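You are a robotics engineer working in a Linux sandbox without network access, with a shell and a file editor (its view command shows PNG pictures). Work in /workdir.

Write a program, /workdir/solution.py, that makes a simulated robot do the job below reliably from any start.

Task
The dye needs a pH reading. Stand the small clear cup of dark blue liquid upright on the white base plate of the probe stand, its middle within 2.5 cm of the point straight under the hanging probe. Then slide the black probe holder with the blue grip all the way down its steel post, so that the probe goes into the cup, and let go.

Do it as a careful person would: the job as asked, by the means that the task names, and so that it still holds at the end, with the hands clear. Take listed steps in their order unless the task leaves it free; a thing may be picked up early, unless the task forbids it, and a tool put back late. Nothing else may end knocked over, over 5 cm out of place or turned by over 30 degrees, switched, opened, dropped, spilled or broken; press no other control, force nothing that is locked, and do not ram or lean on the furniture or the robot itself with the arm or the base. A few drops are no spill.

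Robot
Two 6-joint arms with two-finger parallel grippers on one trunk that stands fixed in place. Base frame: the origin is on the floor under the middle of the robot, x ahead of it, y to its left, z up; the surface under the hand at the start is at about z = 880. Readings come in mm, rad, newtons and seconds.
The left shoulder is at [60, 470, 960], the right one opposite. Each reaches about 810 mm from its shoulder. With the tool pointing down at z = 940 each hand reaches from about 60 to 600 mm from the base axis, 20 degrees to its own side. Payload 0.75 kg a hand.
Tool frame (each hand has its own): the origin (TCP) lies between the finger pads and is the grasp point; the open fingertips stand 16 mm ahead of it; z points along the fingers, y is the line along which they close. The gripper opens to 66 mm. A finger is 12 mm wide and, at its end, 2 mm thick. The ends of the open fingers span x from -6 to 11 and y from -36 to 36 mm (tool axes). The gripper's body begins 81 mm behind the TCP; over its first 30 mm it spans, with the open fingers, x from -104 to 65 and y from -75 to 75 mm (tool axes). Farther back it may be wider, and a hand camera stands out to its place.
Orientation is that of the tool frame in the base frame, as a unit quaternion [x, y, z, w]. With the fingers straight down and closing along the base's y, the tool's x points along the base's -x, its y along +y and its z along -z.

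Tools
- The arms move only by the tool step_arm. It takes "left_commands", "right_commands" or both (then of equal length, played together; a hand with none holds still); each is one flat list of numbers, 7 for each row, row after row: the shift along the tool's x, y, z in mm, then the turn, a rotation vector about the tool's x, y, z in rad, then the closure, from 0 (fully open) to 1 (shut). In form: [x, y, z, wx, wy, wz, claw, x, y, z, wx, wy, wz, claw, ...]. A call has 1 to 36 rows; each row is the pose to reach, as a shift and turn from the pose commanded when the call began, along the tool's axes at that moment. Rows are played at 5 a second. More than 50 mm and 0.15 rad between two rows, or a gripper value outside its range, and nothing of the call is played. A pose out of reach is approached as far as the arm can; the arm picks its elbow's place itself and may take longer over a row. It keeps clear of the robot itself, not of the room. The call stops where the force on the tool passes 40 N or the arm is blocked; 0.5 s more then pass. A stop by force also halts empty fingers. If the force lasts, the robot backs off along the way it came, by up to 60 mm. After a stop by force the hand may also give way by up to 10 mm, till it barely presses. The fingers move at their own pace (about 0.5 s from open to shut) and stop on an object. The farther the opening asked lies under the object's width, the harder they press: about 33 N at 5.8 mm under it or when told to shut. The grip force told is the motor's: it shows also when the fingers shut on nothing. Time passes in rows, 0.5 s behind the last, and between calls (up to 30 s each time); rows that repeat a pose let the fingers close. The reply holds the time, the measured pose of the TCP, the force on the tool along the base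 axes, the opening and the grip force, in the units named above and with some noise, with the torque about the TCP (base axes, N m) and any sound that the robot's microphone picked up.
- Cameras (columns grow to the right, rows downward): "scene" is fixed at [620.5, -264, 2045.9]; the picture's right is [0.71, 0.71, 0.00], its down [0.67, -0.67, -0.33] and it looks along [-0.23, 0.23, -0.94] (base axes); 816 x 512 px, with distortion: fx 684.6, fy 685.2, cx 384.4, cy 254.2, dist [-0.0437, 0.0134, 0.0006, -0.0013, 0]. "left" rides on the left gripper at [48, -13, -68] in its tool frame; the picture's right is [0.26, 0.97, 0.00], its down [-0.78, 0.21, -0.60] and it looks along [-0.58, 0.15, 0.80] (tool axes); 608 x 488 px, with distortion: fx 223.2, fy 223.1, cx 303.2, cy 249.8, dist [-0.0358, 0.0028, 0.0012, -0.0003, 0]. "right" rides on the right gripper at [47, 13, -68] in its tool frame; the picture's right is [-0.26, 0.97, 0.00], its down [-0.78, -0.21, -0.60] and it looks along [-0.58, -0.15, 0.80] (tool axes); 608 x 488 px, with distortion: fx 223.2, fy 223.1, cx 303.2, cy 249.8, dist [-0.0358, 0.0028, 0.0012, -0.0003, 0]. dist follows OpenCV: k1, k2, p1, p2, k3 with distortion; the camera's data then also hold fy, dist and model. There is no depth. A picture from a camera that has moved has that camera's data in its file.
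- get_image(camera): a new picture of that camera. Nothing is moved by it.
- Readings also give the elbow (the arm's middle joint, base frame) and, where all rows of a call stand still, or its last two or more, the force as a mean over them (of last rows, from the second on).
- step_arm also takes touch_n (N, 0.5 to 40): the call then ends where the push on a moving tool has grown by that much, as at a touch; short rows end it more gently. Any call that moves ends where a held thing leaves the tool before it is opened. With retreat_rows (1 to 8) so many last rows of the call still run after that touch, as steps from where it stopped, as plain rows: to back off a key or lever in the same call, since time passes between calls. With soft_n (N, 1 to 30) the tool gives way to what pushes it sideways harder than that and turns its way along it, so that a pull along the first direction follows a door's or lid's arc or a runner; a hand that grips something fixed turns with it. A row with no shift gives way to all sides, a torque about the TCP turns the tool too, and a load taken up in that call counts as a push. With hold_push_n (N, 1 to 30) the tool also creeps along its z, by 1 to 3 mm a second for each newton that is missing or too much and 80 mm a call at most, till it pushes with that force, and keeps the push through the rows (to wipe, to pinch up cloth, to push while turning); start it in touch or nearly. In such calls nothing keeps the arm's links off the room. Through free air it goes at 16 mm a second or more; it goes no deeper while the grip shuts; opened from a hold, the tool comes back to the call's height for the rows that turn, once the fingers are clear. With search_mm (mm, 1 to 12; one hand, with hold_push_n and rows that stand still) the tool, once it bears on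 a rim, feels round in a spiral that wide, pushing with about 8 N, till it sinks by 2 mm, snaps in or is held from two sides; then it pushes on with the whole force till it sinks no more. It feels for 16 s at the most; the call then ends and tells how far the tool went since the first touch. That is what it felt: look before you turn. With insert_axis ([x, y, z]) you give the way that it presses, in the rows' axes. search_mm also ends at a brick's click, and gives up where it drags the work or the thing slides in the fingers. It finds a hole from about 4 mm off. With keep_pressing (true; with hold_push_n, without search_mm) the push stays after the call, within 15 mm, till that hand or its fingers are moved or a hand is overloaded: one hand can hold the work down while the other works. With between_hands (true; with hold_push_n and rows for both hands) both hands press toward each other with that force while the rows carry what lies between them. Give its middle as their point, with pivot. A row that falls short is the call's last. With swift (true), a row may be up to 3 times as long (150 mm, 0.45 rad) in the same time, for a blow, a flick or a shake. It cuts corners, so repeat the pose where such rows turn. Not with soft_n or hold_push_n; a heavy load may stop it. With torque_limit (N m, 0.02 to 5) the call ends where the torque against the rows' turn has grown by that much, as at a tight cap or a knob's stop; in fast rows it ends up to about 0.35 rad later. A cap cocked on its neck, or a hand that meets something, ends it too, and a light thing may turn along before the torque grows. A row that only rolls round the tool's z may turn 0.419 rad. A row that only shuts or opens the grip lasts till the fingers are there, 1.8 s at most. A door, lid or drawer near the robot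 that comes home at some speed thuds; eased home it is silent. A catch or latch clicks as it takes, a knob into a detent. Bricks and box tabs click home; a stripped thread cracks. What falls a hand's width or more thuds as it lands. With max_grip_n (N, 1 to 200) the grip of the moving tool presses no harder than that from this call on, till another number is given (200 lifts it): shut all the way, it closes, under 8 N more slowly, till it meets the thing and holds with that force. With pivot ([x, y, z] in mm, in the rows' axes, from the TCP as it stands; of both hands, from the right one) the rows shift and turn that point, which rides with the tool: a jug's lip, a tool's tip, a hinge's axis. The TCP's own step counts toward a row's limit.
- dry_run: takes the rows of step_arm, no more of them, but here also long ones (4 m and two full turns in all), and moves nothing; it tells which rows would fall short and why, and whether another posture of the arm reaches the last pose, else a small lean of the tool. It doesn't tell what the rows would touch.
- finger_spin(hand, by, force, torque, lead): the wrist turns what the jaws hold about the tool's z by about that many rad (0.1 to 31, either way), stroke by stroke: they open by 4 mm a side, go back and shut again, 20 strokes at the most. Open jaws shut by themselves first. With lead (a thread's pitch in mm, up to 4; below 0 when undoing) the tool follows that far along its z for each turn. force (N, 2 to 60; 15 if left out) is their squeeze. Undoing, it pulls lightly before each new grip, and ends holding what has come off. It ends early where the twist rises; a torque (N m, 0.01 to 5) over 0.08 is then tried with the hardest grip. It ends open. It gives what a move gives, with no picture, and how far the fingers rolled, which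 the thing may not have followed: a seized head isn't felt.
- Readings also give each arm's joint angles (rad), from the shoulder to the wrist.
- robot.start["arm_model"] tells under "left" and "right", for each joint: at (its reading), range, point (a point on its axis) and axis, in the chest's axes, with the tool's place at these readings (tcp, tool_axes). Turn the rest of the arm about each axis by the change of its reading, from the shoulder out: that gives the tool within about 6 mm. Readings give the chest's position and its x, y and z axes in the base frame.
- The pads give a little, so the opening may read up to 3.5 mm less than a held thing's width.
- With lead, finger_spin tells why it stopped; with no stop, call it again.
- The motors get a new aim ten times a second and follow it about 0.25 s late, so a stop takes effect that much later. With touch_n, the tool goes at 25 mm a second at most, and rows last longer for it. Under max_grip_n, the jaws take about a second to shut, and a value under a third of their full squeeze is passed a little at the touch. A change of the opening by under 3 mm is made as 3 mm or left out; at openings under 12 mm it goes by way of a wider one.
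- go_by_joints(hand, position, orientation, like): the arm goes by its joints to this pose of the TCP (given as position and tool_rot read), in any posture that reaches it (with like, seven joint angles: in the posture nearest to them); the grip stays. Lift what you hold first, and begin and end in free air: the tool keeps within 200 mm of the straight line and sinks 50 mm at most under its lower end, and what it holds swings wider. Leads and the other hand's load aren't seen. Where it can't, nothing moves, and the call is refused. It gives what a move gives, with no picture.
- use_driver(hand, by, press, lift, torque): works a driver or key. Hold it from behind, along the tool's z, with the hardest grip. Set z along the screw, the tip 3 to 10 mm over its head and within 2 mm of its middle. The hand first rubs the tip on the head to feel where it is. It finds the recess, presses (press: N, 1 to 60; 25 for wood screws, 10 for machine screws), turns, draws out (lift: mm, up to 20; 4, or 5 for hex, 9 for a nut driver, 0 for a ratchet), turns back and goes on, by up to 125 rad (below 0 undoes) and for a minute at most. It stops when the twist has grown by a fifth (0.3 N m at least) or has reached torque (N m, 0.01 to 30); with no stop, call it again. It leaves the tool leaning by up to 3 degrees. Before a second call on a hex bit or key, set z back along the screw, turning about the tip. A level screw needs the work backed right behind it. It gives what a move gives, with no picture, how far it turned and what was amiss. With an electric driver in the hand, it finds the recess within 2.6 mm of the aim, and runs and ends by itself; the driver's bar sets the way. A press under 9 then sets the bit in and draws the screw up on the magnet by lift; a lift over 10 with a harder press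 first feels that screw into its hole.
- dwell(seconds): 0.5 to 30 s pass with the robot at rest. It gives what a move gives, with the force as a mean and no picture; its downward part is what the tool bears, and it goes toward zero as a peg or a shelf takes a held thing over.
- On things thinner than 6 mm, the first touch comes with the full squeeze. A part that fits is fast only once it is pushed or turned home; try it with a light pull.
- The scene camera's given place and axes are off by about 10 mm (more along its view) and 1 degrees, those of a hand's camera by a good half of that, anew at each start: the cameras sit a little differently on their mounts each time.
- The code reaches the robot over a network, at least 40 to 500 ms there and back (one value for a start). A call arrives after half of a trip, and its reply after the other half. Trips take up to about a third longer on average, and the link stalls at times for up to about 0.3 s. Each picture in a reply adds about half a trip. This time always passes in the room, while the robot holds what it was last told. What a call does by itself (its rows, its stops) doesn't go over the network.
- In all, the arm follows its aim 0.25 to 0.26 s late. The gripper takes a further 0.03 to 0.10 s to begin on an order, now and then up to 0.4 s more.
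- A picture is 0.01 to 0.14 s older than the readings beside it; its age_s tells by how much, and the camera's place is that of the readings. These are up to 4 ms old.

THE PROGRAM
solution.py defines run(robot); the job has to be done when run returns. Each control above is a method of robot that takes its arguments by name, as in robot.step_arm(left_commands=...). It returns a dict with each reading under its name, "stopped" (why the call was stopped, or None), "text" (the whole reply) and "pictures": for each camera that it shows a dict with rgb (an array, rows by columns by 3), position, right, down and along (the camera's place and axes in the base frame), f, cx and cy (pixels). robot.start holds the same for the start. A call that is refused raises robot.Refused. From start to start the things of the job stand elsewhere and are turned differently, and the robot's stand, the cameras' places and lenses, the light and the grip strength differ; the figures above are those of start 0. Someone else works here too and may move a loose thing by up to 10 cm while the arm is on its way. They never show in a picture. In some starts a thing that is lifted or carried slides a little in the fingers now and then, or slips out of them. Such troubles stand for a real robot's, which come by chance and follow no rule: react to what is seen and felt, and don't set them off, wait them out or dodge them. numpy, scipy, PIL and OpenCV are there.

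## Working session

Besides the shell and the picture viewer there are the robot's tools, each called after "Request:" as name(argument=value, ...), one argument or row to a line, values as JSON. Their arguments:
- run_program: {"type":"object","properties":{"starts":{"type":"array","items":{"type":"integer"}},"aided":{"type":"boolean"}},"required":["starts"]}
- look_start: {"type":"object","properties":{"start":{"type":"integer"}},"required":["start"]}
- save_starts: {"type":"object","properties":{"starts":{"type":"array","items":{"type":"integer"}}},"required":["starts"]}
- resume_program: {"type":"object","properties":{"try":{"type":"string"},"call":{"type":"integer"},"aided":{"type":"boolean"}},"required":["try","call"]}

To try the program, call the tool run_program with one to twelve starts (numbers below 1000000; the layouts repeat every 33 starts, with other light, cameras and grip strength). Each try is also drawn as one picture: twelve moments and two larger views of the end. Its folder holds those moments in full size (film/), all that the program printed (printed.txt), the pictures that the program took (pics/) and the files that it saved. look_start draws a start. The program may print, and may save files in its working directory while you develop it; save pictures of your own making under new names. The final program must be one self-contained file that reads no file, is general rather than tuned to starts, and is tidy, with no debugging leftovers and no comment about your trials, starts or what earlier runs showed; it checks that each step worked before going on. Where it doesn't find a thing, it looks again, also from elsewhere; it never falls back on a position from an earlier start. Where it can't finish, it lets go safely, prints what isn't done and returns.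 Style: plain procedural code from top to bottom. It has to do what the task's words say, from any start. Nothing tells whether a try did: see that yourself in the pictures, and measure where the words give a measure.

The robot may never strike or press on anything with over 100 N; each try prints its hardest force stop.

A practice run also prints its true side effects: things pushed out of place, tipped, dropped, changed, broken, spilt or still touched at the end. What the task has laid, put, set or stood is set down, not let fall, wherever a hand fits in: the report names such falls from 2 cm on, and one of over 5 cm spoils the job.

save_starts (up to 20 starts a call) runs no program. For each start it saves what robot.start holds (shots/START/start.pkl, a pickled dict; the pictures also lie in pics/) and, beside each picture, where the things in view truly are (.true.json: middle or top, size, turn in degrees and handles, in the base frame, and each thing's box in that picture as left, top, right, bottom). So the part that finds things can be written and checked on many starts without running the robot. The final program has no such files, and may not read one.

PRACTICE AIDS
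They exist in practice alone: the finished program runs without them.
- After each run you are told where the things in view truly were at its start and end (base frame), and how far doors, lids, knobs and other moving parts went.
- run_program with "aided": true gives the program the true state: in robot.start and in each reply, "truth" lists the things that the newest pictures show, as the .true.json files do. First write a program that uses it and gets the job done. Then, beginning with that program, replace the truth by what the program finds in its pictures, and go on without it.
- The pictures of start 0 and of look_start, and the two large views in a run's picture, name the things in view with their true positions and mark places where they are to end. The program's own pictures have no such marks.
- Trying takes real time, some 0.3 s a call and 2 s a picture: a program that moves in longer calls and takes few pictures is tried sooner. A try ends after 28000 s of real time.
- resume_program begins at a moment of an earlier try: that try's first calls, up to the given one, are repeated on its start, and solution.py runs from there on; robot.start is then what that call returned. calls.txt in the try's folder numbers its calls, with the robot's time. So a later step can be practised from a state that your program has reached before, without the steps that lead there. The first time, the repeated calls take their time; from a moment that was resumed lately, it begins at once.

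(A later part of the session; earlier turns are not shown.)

View /workdir/pics/mont0.png

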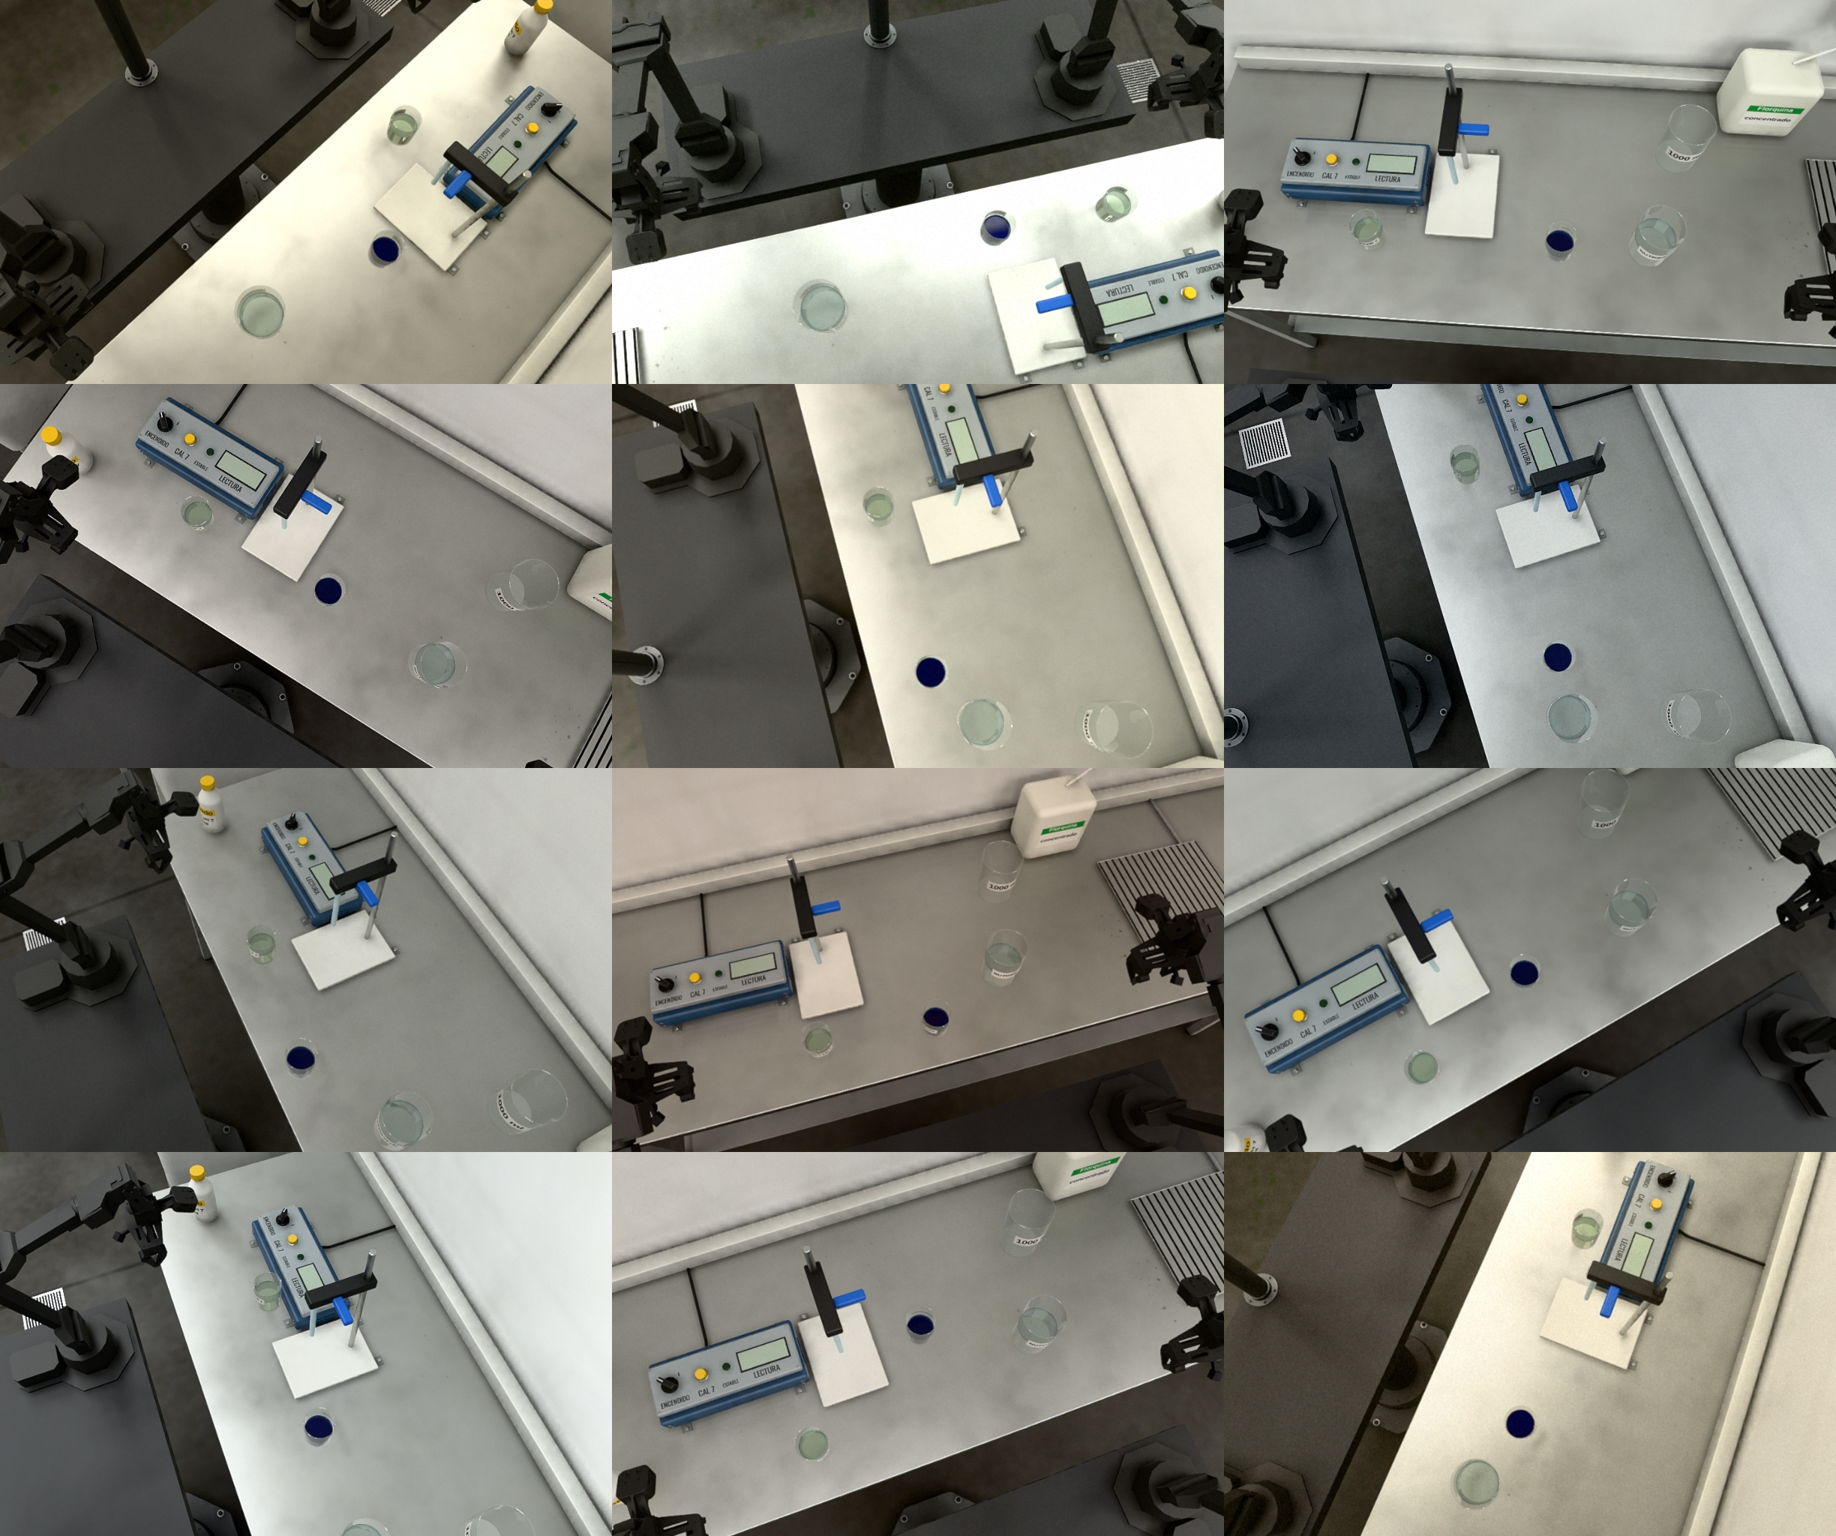

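View /workdir/pics/mont1.png

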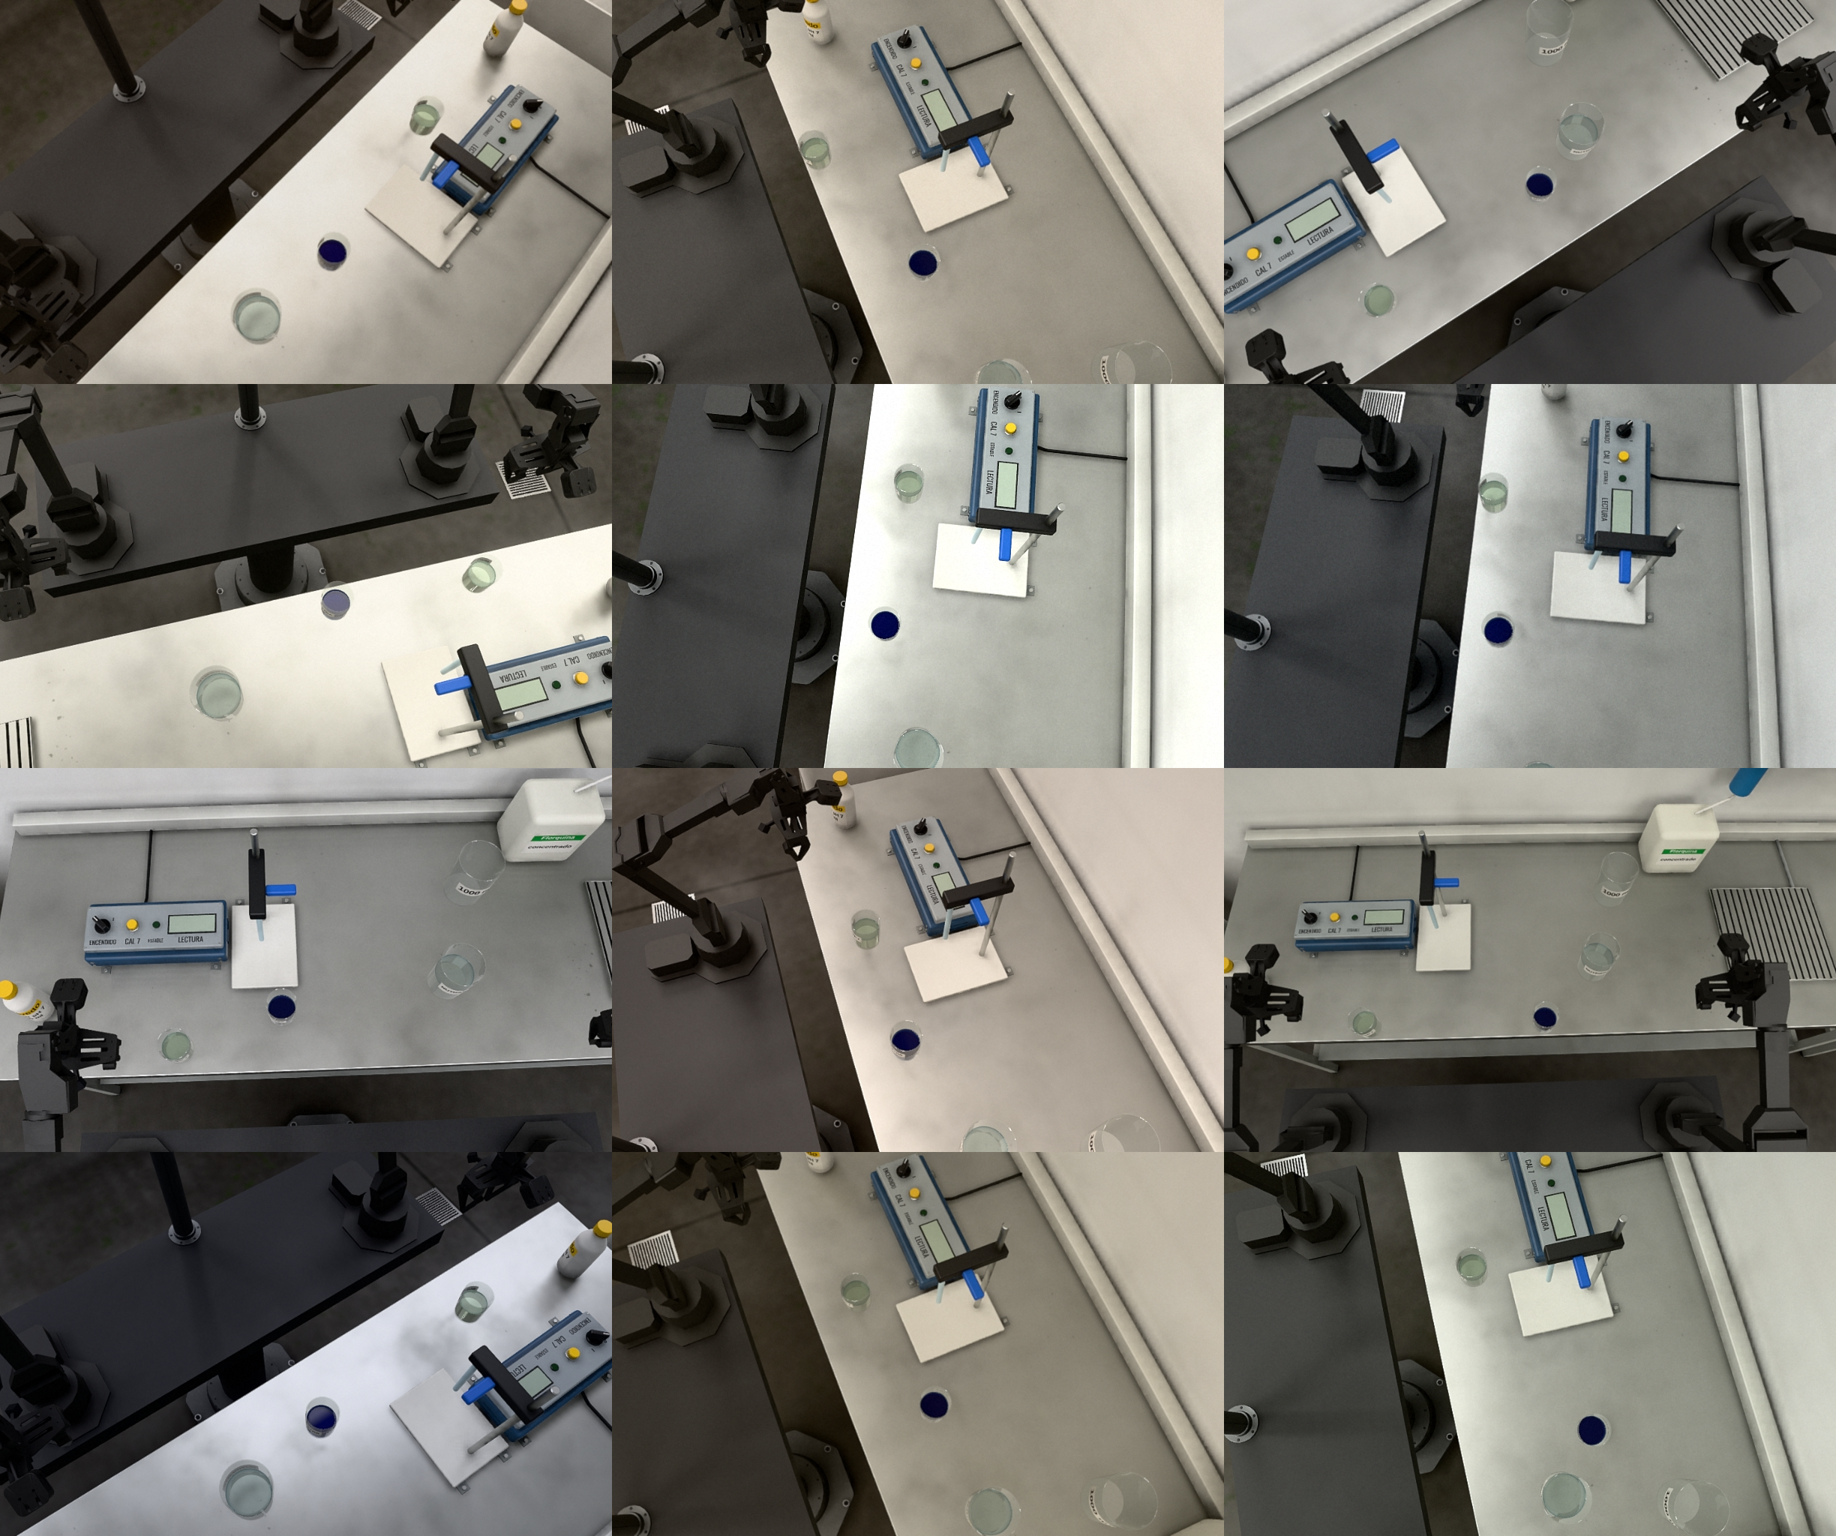

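```bash
cd /workdir; python3 -c "
from PIL import Image
import json
im=Image.new('RGB',(1600,1200))
for i,s in enumerate([2,6,7,9,19,20,21,29,15,1,24,25]):
    T={t['name']:t for t in json.load(open(f'shots/{s}/pics/000_scene.true.json'))['things']}
    b=T['sample cup']['box'];cx=(b[0]+b[2])//2;cy=(b[1]+b[3])//2
    im.paste(Image.open(f'shots/{s}/pics/000_scene.png').crop((cx-40,cy-40,cx+40,cy+40)).resize((400,400),Image.LANCZOS),((i%4)*400,(i//4)*400))
im.save('pics/cups.png')
im=Image.new('RGB',(1800,1200))
for i,s in enumerate([2,6,7,19,21,24]):
    T={t['name']:t for t in json.load(open(f'shots/{s}/pics/000_scene.true.json'))['things']}
    b=T['pH electrode arm']['box'];cx=(b[0]+b[2])//2;cy=(b[1]+b[3])//2+30
    im.paste(Image.open(f'shots/{s}/pics/000_scene.png').crop((cx-150,cy-150,cx+150,cy+150)).resize((600,600),Image.LANCZOS),((i%3)*600,(i//3)*600))
im.save('pics/stands.png')
"
```

```text
(no output)
```

View /workdir/pics/cups.png

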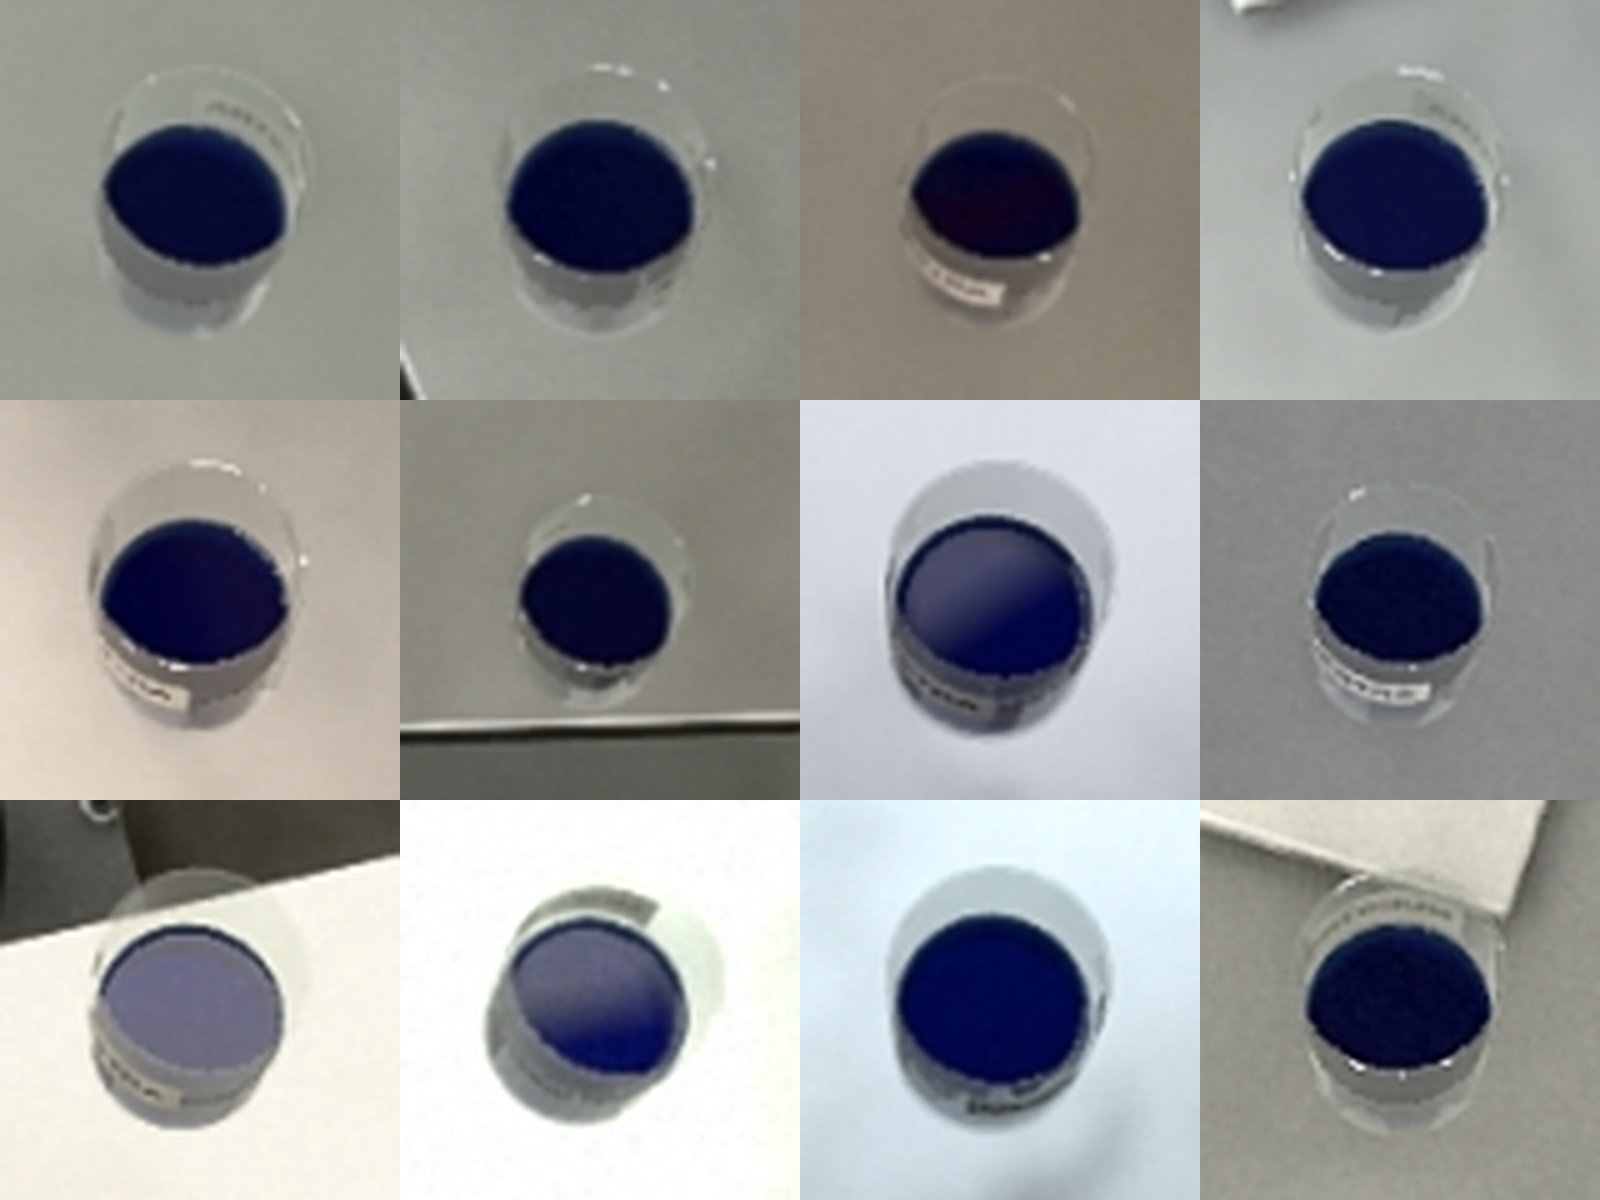

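View /workdir/pics/stands.png

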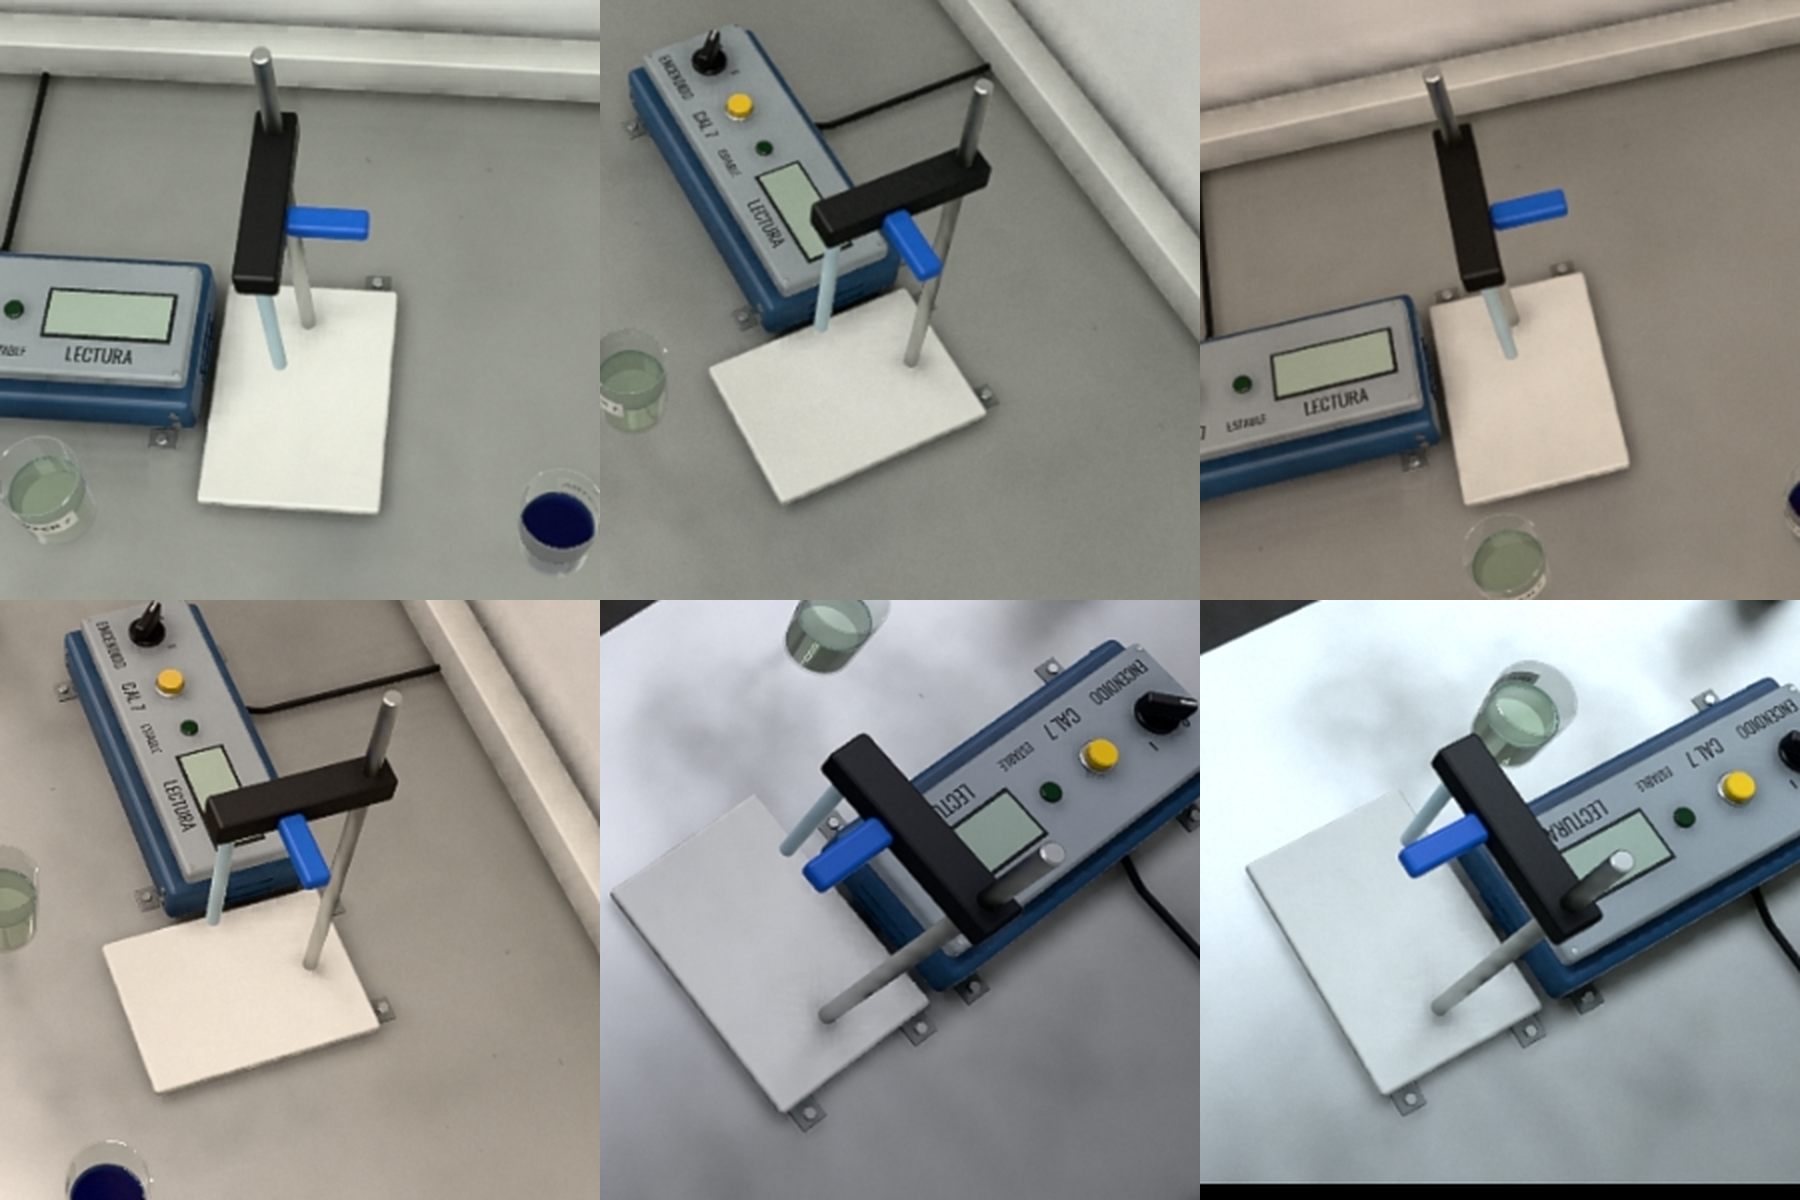

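```bash
cd /workdir; mkdir -p dev; cat > dev/base.py <<'E'
import pickle
import numpy as np
import cv2
from scipy.spatial.transform import Rotation as Rot

def frame(heading, tilt, roll=0.0):
    h, t = np.radians(heading), np.radians(tilt)
    z = np.array([np.sin(t)*np.cos(h), np.sin(t)*np.sin(h), -np.cos(t)])
    y = np.array([-np.sin(h), np.cos(h), 0.0])
    return np.column_stack([np.cross(y, z), y, z]) @ Rot.from_euler('z', roll, degrees=True).as_matrix()

def pose(r, hand):
    return np.array(r[hand+'_position'], float), Rot.from_quat(r[hand+'_tool_rot']).as_matrix()

def htr(R):
    z = R[:,2]
    t = np.degrees(np.arccos(-z[2])); h = np.degrees(np.arctan2(z[1], z[0]))
    d = frame(h, t).T @ R
    return np.round([h, t, np.degrees(np.arctan2(d[1,0], d[0,0]))], 1)

LOG = []
def note(tag, r, hand):
    p, R = pose(r, hand)
    print(tag, 't', r['t'], hand, p, htr(R), 'F', r[hand+'_contact_force'], 'T', r[hand+'_torque'], 'w', r[hand+'_width'], 'g', r[hand+'_grip_force'], 'stop', r['stopped'], list(r['pictures']))
    LOG.append((tag, r))

def rows_to(p0, R0, p1, R1, claw, mm=35, rad=0.11, hold=0):
    d = R0.T @ (np.asarray(p1, float) - p0); w = Rot.from_matrix(R0.T @ R1).as_rotvec()
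    n = max(1, int(np.ceil(max(np.linalg.norm(d)/mm, np.linalg.norm(w)/rad))))
    rows = [[*(d*k/n), *(w*k/n), claw] for k in range(1, n+1)]
    rows += [rows[-1]]*hold
    return [float(v) for row in rows for v in row]

class S: r = None
def go(robot, hand, p1, R1, claw, tag='go', mm=35, rad=0.11, hold=0, **kw):
    p0, R0 = pose(S.r, hand)
    S.r = robot.step_arm(**{hand+'_commands': rows_to(p0, R0, p1, R1, claw, mm, rad, hold)}, **kw)
    note(tag + ' -> ' + str(np.round(p1,1)) + str(htr(R1)), S.r, hand)
    return S.r

def pic(robot, cam, tag='pic'):
    r = robot.get_image(camera=cam); LOG.append((tag, r)); return r

def dump():
    pickle.dump(LOG, open('log.pkl', 'wb'))
E
cat > dev/e1.py <<'E'
def run(robot):
    S.r = robot.start
    T = {t['name']: t for t in robot.start['truth']} if isinstance(robot.start['truth'], list) else robot.start['truth']
    print(T)
    cup = np.array(T['sample cup']['centre']); goal = np.array(T['pH meter stand']['top'])
    r = go(robot, 'left', [330, 330, 1150], frame(-30, 30), 0)
    print(r['text']); print(r.keys())
    r = pic(robot, 'scene'); print(r['text']); print(r.keys())
    go(robot, 'left', [430, 150, 1100], frame(-40, 40), 0)
    go(robot, 'left', [480, 140, 1020], frame(-40, 40), 0)
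    pic(robot, 'scene')
    go(robot, 'left', [500, 120, 970], frame(-40, 45), 0)
    pic(robot, 'scene')
    go(robot, 'left', [440, 130, 1100], frame(-20, 45), 0)
    go(robot, 'left', [440, 130, 1100], frame(-20, 45, 90), 0)
    pic(robot, 'scene')
    go(robot, 'left', [440, 130, 1100], frame(-20, 45, 170), 0)
    pic(robot, 'scene')
    go(robot, 'left', [440, 130, 1100], frame(-20, 45, 170), 1, hold=3)
    pic(robot, 'scene')
    dump()
E
cat dev/base.py dev/e1.py > solution.py
```

```text
(no output)
```

Request:
run_program(
  starts=[0],
  aided=true,
)

```text
start 0: the program ran to its end; ended at 16 s after 14 calls; force stops 0; side effects: none; picture: runs/003_start0/film.png
truly, at the start (base frame, mm): sample cup middle [587.0, 71.0, 923.0], turned 140.0 degrees; pH meter stand top [566.0, 220.0, 892.0], turned -90.0 degrees; pH electrode arm middle [614.0, 215.0, 1174.0], slid to 0.0 (shut 0.0, open 122.0); buffer cup middle [416.0, 332.0, 923.0], turned -90.0 degrees; buffer bottle cap middle [466.0, 760.0, 1043.0], turned -90.0 degrees; flower food jug middle [496.0, -220.0, 950.0], turned -90.0 degrees; buffer bottle middle [466.0, 760.0, 964.0], turned -90.0 degrees; pH meter calibrate button middle [642.0, 529.0, 959.0], slid to -0.0 (shut 0.0, open 4.0); pH meter power switch middle [642.0, 601.0, 963.0], turned to 0.0 degrees (shut 0.0, open 90.0)
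truly, at the end (base frame, mm): sample cup middle [587.0, 71.0, 923.0], turned 140.0 degrees; pH meter stand top [566.0, 220.0, 892.0], turned -90.0 degrees; pH electrode arm middle [614.0, 215.0, 1174.0], slid to 0.0 (shut 0.0, open 122.0); buffer cup middle [416.0, 332.0, 923.0], turned -90.0 degrees; flower food jug middle [496.0, -220.0, 950.0], turned -90.0 degrees
truly, parts that move: pH electrode arm slides from 0 (shut) to 122 (open) mm: 0 at the start, 0 to 0 on the way, 0 at the end; pH meter calibrate button slides from 0 (shut) to 4 (open) mm: -0 at the start, -0 to -0 on the way, -0 at the end; pH meter power switch turns from 0 (shut) to 90 (open) degrees: 0 at the start, 0 to 0 on the way, 0 at the end
t 2.0 left [ 333.1  330.2 1145.3] [-29.6  28.7   0.2] F [11.4, -4.5, 10.6] T [0.21, 0.29, 0.05] w 66.0 g 0.0 stop None []
t: 2.0
left_position: [333.1, 330.2, 1145.3]
left_tool_rot: [0.249, 0.936, -0.063, 0.24]
left_contact_force: [11.4, -4.5, 10.6]
left_torque: [0.21, 0.29, 0.05]
left_width: 66.0
left_grip_force: 0.0
left_joint angles: [0.454, -0.468, 0.0, 1.817, 0.03, 1.29, -0.066]
left_elbow: [-13.8, 505.8, 1255.2]
right_position: [300.5, -469.5, 1158.6]
right_tool_rot: [0.001, 1.0, 0.001, -0.003]
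right_contact_force: [-1.5, 0.4, -1.9]
right_torque: [-0.03, 0.07, 0.0]
right_width: 66.0
right_grip_force: 0.2
right_joint angles: [0.0, -0.335, 0.0, 1.583, 0.002, 1.901, 0.003]
right_elbow: [16.9, -469.8, 1262.9]
left joints allow a turn about the tool's z of: [2.967, -3.142]
chest position: [-0.0, 0.1, 960.0]
chest axes: [[1.0, 0.0, 0.0], [0.0, 1.0, 0.0], [0.0, 0.0, 1.0]]
dict_keys(['stopped', 'text', 't', 'left_position', 'left_tool_rot', 'left_contact_force', 'left_torque', 'left_width', 'left_grip_force', 'left_joint angles', 'left_elbow', 'right_position', 'right_tool_rot', 'right_contact_force', 'right_torque', 'right_width', 'right_grip_force', 'right_joint angles', 'right_elbow', "left joints allow a turn about the tool's z of", 'chest position', 'chest axes', 'truth', 'pictures'])
taken
dict_keys(['stopped', 'text', 'taken', 'truth', 'pictures'])
go -> [ 430  150 1100][-40.  40.  -0.] t 3.9 left [ 423.6  152.5 1102.7] [-39.3  40.2   1.2] F [-9.8, 9.9, -6.7] T [0.25, 0.38, -0.02] w 66.0 g 0.0 stop None []
go -> [ 480  140 1020][-40.  40.  -0.] t 5.1 left [ 481.   136.4 1022.3] [-40.3  40.3  -0.2] F [-11.7, 8.2, -2.1] T [0.28, 0.3, -0.02] w 66.0 g 0.0 stop None []
go -> [500 120 970][-40.  45.   0.] t 6.1 left [504.5 119.  978.3] [-40.1  45.8  -0.2] F [2.3, -0.8, 6.0] T [0.31, 0.27, -0.03] w 66.0 g 0.1 stop None []
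go -> [ 440  130 1100][-20.  45.   0.] t 7.6 left [ 440.8  127.7 1075.6] [-19.1  42.9   1.5] F [1.0, 0.6, -8.8] T [-0.29, -0.1, -0.1] w 66.0 g 0.1 stop None []
go -> [ 440  130 1100][-20.  45.  90.] t 11.2 left [ 438.8  128.1 1100.5] [-19.7  45.1  90.2] F [0.6, 0.0, -9.7] T [-0.26, -0.23, -0.18] w 66.0 g 0.0 stop None []
go -> [ 440  130 1100][-20.  45. 170.] t 14.5 left [ 440.9  129.8 1103.2] [-20.1  45.4 169.7] F [7.2, -10.4, 1.1] T [0.23, 0.12, 0.17] w 66.0 g 0.1 stop None []
go -> [ 440  130 1100][-20.  45. 170.] t 15.9 left [ 440.8  130.1 1103.3] [-20.2  45.4 169.8] F [8.8, -10.3, 0.4] T [-0.28, -0.27, -0.16] w 0.0 g 25.8 stop None []
```

```bash
cd /workdir; ls -R runs/003_start0; cat runs/003_start0/calls.txt
```

```text
runs/003_start0:
calls.txt
film
film.png
log.pkl
pics
printed.txt
solution.py

runs/003_start0/film:
00_0s.png
01_2s.png
02_2s.png
03_5s.png
04_6s.png
05_6s.png
06_11s.png
07_11s.png
08_15s.png
09_16s.png
10_16s.png
11_16s.png

runs/003_start0/pics:
000_left.json
000_left.png
000_right.json
000_right.png
000_scene.json
000_scene.png
002_scene.json
002_scene.png
005_scene.json
005_scene.png
007_scene.json
007_scene.png
010_scene.json
010_scene.png
012_scene.json
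012_scene.png
014_scene.json
014_scene.png
1 2.0 s step_arm
2 2.1 s get_image
3 3.9 s step_arm
4 5.1 s step_arm
5 5.1 s get_image
6 6.1 s step_arm
7 6.2 s get_image
8 7.6 s step_arm
9 11.2 s step_arm
10 11.2 s get_image
11 14.5 s step_arm
12 14.5 s get_image
13 15.9 s step_arm
14 16.0 s get_image
```

View /workdir/runs/003_start0/film.png

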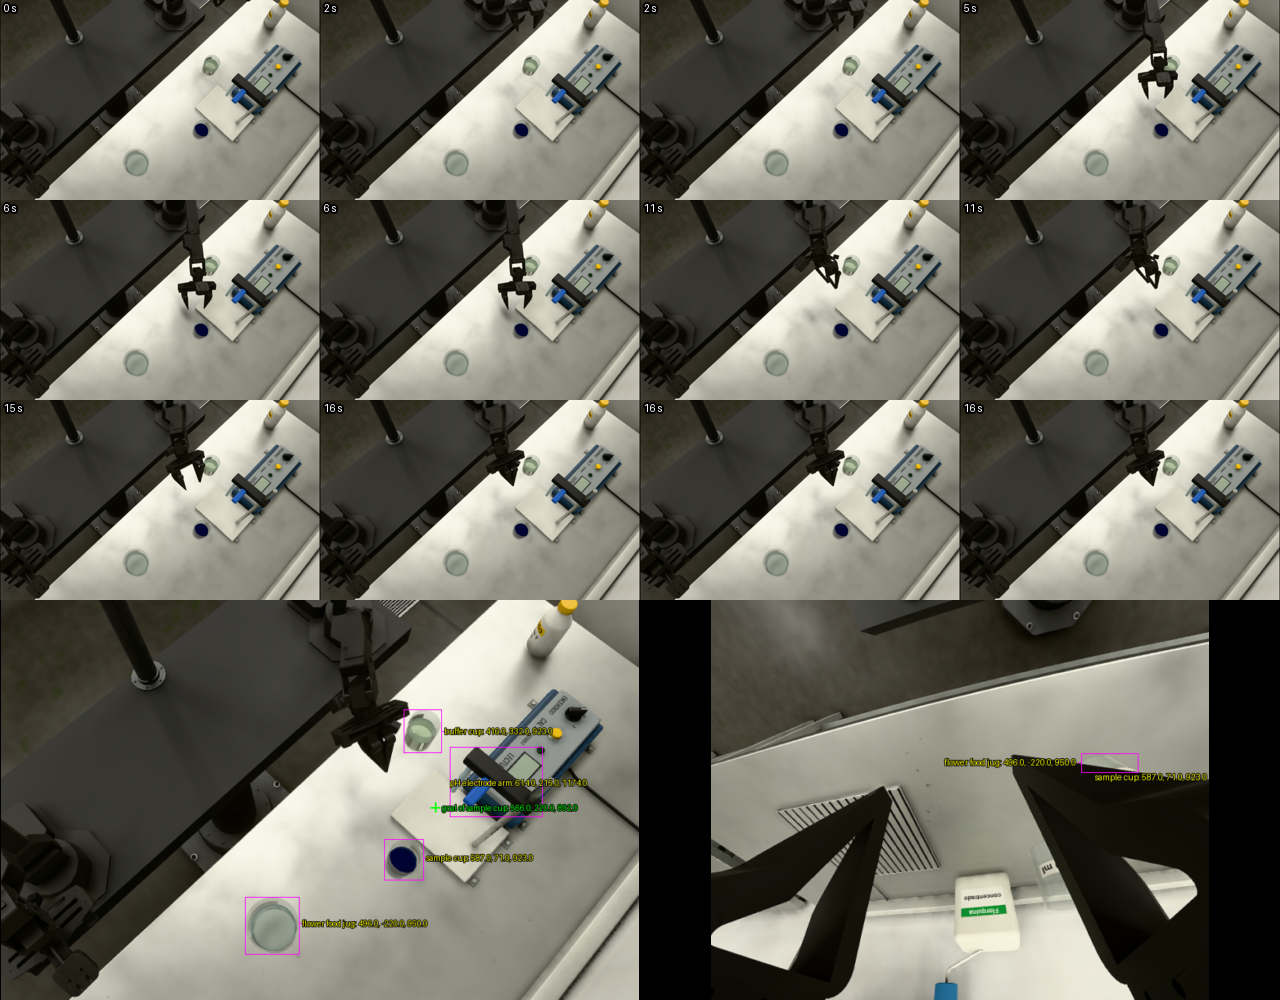

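```bash
cd /workdir; cat > dev/e1.py <<'E'
def run(robot):
    S.r = robot.start
    def g(p, R, claw=0, **kw):
        go(robot, 'left', p, R, claw, **kw); pic(robot, 'left')
    g([330, 330, 1150], frame(-30, 30))
    g([430, 150, 1100], frame(-40, 40))
    g([480, 140, 1020], frame(-40, 40))
    g([500, 120, 970], frame(-40, 45))
    g([520, 100, 940], frame(-40, 45))
    g([480, 130, 1060], frame(-30, 45))
    g([460, 130, 1100], frame(0, 60))
    g([460, 130, 1180], frame(0, 60))
    g([460, 130, 1100], frame(-30, 45, 90))
    g([460, 130, 1100], frame(-30, 45, 170))
    g([560, 80, 1030], frame(-30, 45, 170))
    g([560, 80, 1030], frame(-30, 45, 170), 0.6)
    g([560, 80, 1030], frame(-30, 45, 170), 1, hold=3)
    dump()
E
cat dev/base.py dev/e1.py > solution.py
```

```text
(no output)
```

Request:
run_program(
  starts=[0],
  aided=true,
)

```text
start 0: the program ran to its end; ended at 24 s after 26 calls; force stops 0; side effects: none; picture: runs/004_start0/film.png
truly, at the start (base frame, mm): sample cup middle [587.0, 71.0, 923.0], turned 140.0 degrees; pH meter stand top [566.0, 220.0, 892.0], turned -90.0 degrees; pH electrode arm middle [614.0, 215.0, 1174.0], slid to 0.0 (shut 0.0, open 122.0); buffer cup middle [416.0, 332.0, 923.0], turned -90.0 degrees; buffer bottle cap middle [466.0, 760.0, 1043.0], turned -90.0 degrees; flower food jug middle [496.0, -220.0, 950.0], turned -90.0 degrees; buffer bottle middle [466.0, 760.0, 964.0], turned -90.0 degrees; pH meter calibrate button middle [642.0, 529.0, 959.0], slid to -0.0 (shut 0.0, open 4.0); pH meter power switch middle [642.0, 601.0, 963.0], turned to 0.0 degrees (shut 0.0, open 90.0)
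truly, at the end (base frame, mm): sample cup middle [587.0, 71.0, 923.0], turned 140.0 degrees; pH meter stand top [566.0, 220.0, 892.0], turned -90.0 degrees; pH electrode arm middle [614.0, 215.0, 1174.0], slid to 0.0 (shut 0.0, open 122.0); buffer cup middle [416.0, 332.0, 923.0], turned -90.0 degrees; flower food jug middle [496.0, -220.0, 950.0], turned -90.0 degrees; measuring jug middle [746.0, -300.0, 955.0], turned -90.0 degrees
truly, parts that move: pH electrode arm slides from 0 (shut) to 122 (open) mm: 0 at the start, 0 to 0 on the way, 0 at the end; pH meter calibrate button slides from 0 (shut) to 4 (open) mm: -0 at the start, -0 to -0 on the way, -0 at the end; pH meter power switch turns from 0 (shut) to 90 (open) degrees: 0 at the start, 0 to 0 on the way, 0 at the end
go -> [ 330  330 1150][-30.  30.   0.] t 2.0 left [ 333.   330.4 1145.2] [-29.1  28.9   0.3] F [11.4, -4.5, 10.6] T [0.22, 0.3, 0.05] w 66.0 g 0.0 stop None []
go -> [ 430  150 1100][-40.  40.  -0.] t 3.9 left [ 423.2  152.2 1102.2] [-39.7  40.1   0.9] F [-10.1, 10.0, -6.0] T [0.31, 0.36, 0.05] w 66.0 g 0.1 stop None []
go -> [ 480  140 1020][-40.  40.  -0.] t 5.1 left [ 479.7  136.1 1022.2] [-40.4  40.   -0. ] F [-13.2, 9.3, -4.0] T [0.29, 0.33, -0.02] w 66.0 g 0.1 stop None []
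go -> [500 120 970][-40.  45.   0.] t 6.2 left [505.4 119.1 978.6] [-39.7  45.7  -0. ] F [1.5, -0.3, 6.2] T [0.27, 0.27, -0.05] w 66.0 g 0.1 stop None []
go -> [520 100 940][-40.  45.   0.] t 7.3 left [516.9 103.3 934.9] [-40.1  44.6  -0. ] F [-12.0, 9.9, 1.2] T [0.31, 0.33, -0.04] w 66.0 g 0.0 stop None []
go -> [ 480  130 1060][-30.  45.   0.] t 8.7 left [ 483.1  125.1 1036.2] [-29.9  43.    0.4] F [1.4, -0.1, -7.9] T [-0.3, -0.17, -0.08] w 66.0 g 0.1 stop None []
go -> [ 460  130 1100][ 0. 60.  0.] t 10.6 left [ 455.3  132.5 1113.8] [-0.8 61.2 -1. ] F [-5.1, 9.7, -5.6] T [-0.2, 0.08, -0.31] w 66.0 g 0.0 stop None []
go -> [ 460  130 1180][ 0. 60.  0.] t 11.7 left [ 455.4  132.1 1187.6] [-0.3 60.9 -0.8] F [-9.7, 14.4, -9.5] T [-0.16, -0.19, -0.25] w 66.0 g 0.0 stop None []
go -> [ 460  130 1100][-30.  45.  90.] t 15.9 left [ 461.4  128.5 1100.4] [-29.8  44.8  89.7] F [-12.1, 9.7, -7.3] T [-0.23, -0.33, -0.07] w 66.0 g 0.0 stop None []
go -> [ 460  130 1100][-30.  45. 170.] t 19.2 left [ 463.   129.7 1097.6] [-29.7  44.8 170.1] F [2.1, -2.4, 1.2] T [-0.24, -0.25, -0.05] w 66.0 g 0.0 stop None []
go -> [ 560   80 1030][-30.  45. 170.] t 20.7 left [ 555.9   79.  1031.9] [-30.3  44.8 170.1] F [-17.4, 13.3, -5.0] T [-0.01, -0.11, 0.0] w 66.0 g 0.1 stop None []
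go -> [ 560   80 1030][-30.  45. 170.] t 22.1 left [ 561.9   79.5 1031.5] [-30.4  44.9 169.9] F [-14.3, 10.4, -3.0] T [-0.06, -0.17, -0.04] w 26.0 g 0.1 stop None []
go -> [ 560   80 1030][-30.  45. 170.] t 23.6 left [ 563.6   80.9 1028. ] [-29.7  45.2 170.2] F [6.6, -6.0, 6.8] T [0.26, 0.39, 0.1] w 0.0 g 25.4 stop None []
```

```bash
cd /workdir; cat > dev/mont.py <<'E'
import sys,glob
from PIL import Image, ImageDraw
def mont(files,out,cols=3,scale=1.0):
    ims=[Image.open(f).convert('RGB') for f in files]
    w=int(max(i.width for i in ims)*scale);h=int(max(i.height for i in ims)*scale)
    M=Image.new('RGB',(w*cols,h*((len(ims)+cols-1)//cols)))
    for k,(i,f) in enumerate(zip(ims,files)):
        i=i.resize((int(i.width*scale),int(i.height*scale)),Image.LANCZOS)
        ImageDraw.Draw(i).text((4,4),'/'.join(f.split('/')[-3:]),fill=(255,0,0))
        M.paste(i,((k%cols)*w,(k//cols)*h))
    M.save(out)
if __name__=='__main__':
    mont(sys.argv[4:],sys.argv[1],int(sys.argv[2]),float(sys.argv[3]))
E
ls runs/004_start0/pics/*left.png; python3 dev/mont.py pics/m.png 3 1 $(ls runs/004_start0/pics/*left.png | tail -12)
```

```text
runs/004_start0/pics/000_left.png
runs/004_start0/pics/002_left.png
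runs/004_start0/pics/004_left.png
runs/004_start0/pics/007_left.png
runs/004_start0/pics/009_left.png
runs/004_start0/pics/011_left.png
runs/004_start0/pics/013_left.png
runs/004_start0/pics/016_left.png
runs/004_start0/pics/018_left.png
runs/004_start0/pics/021_left.png
runs/004_start0/pics/023_left.png
runs/004_start0/pics/025_left.png
runs/004_start0/pics/028_left.png
runs/004_start0/pics/030_left.png
```

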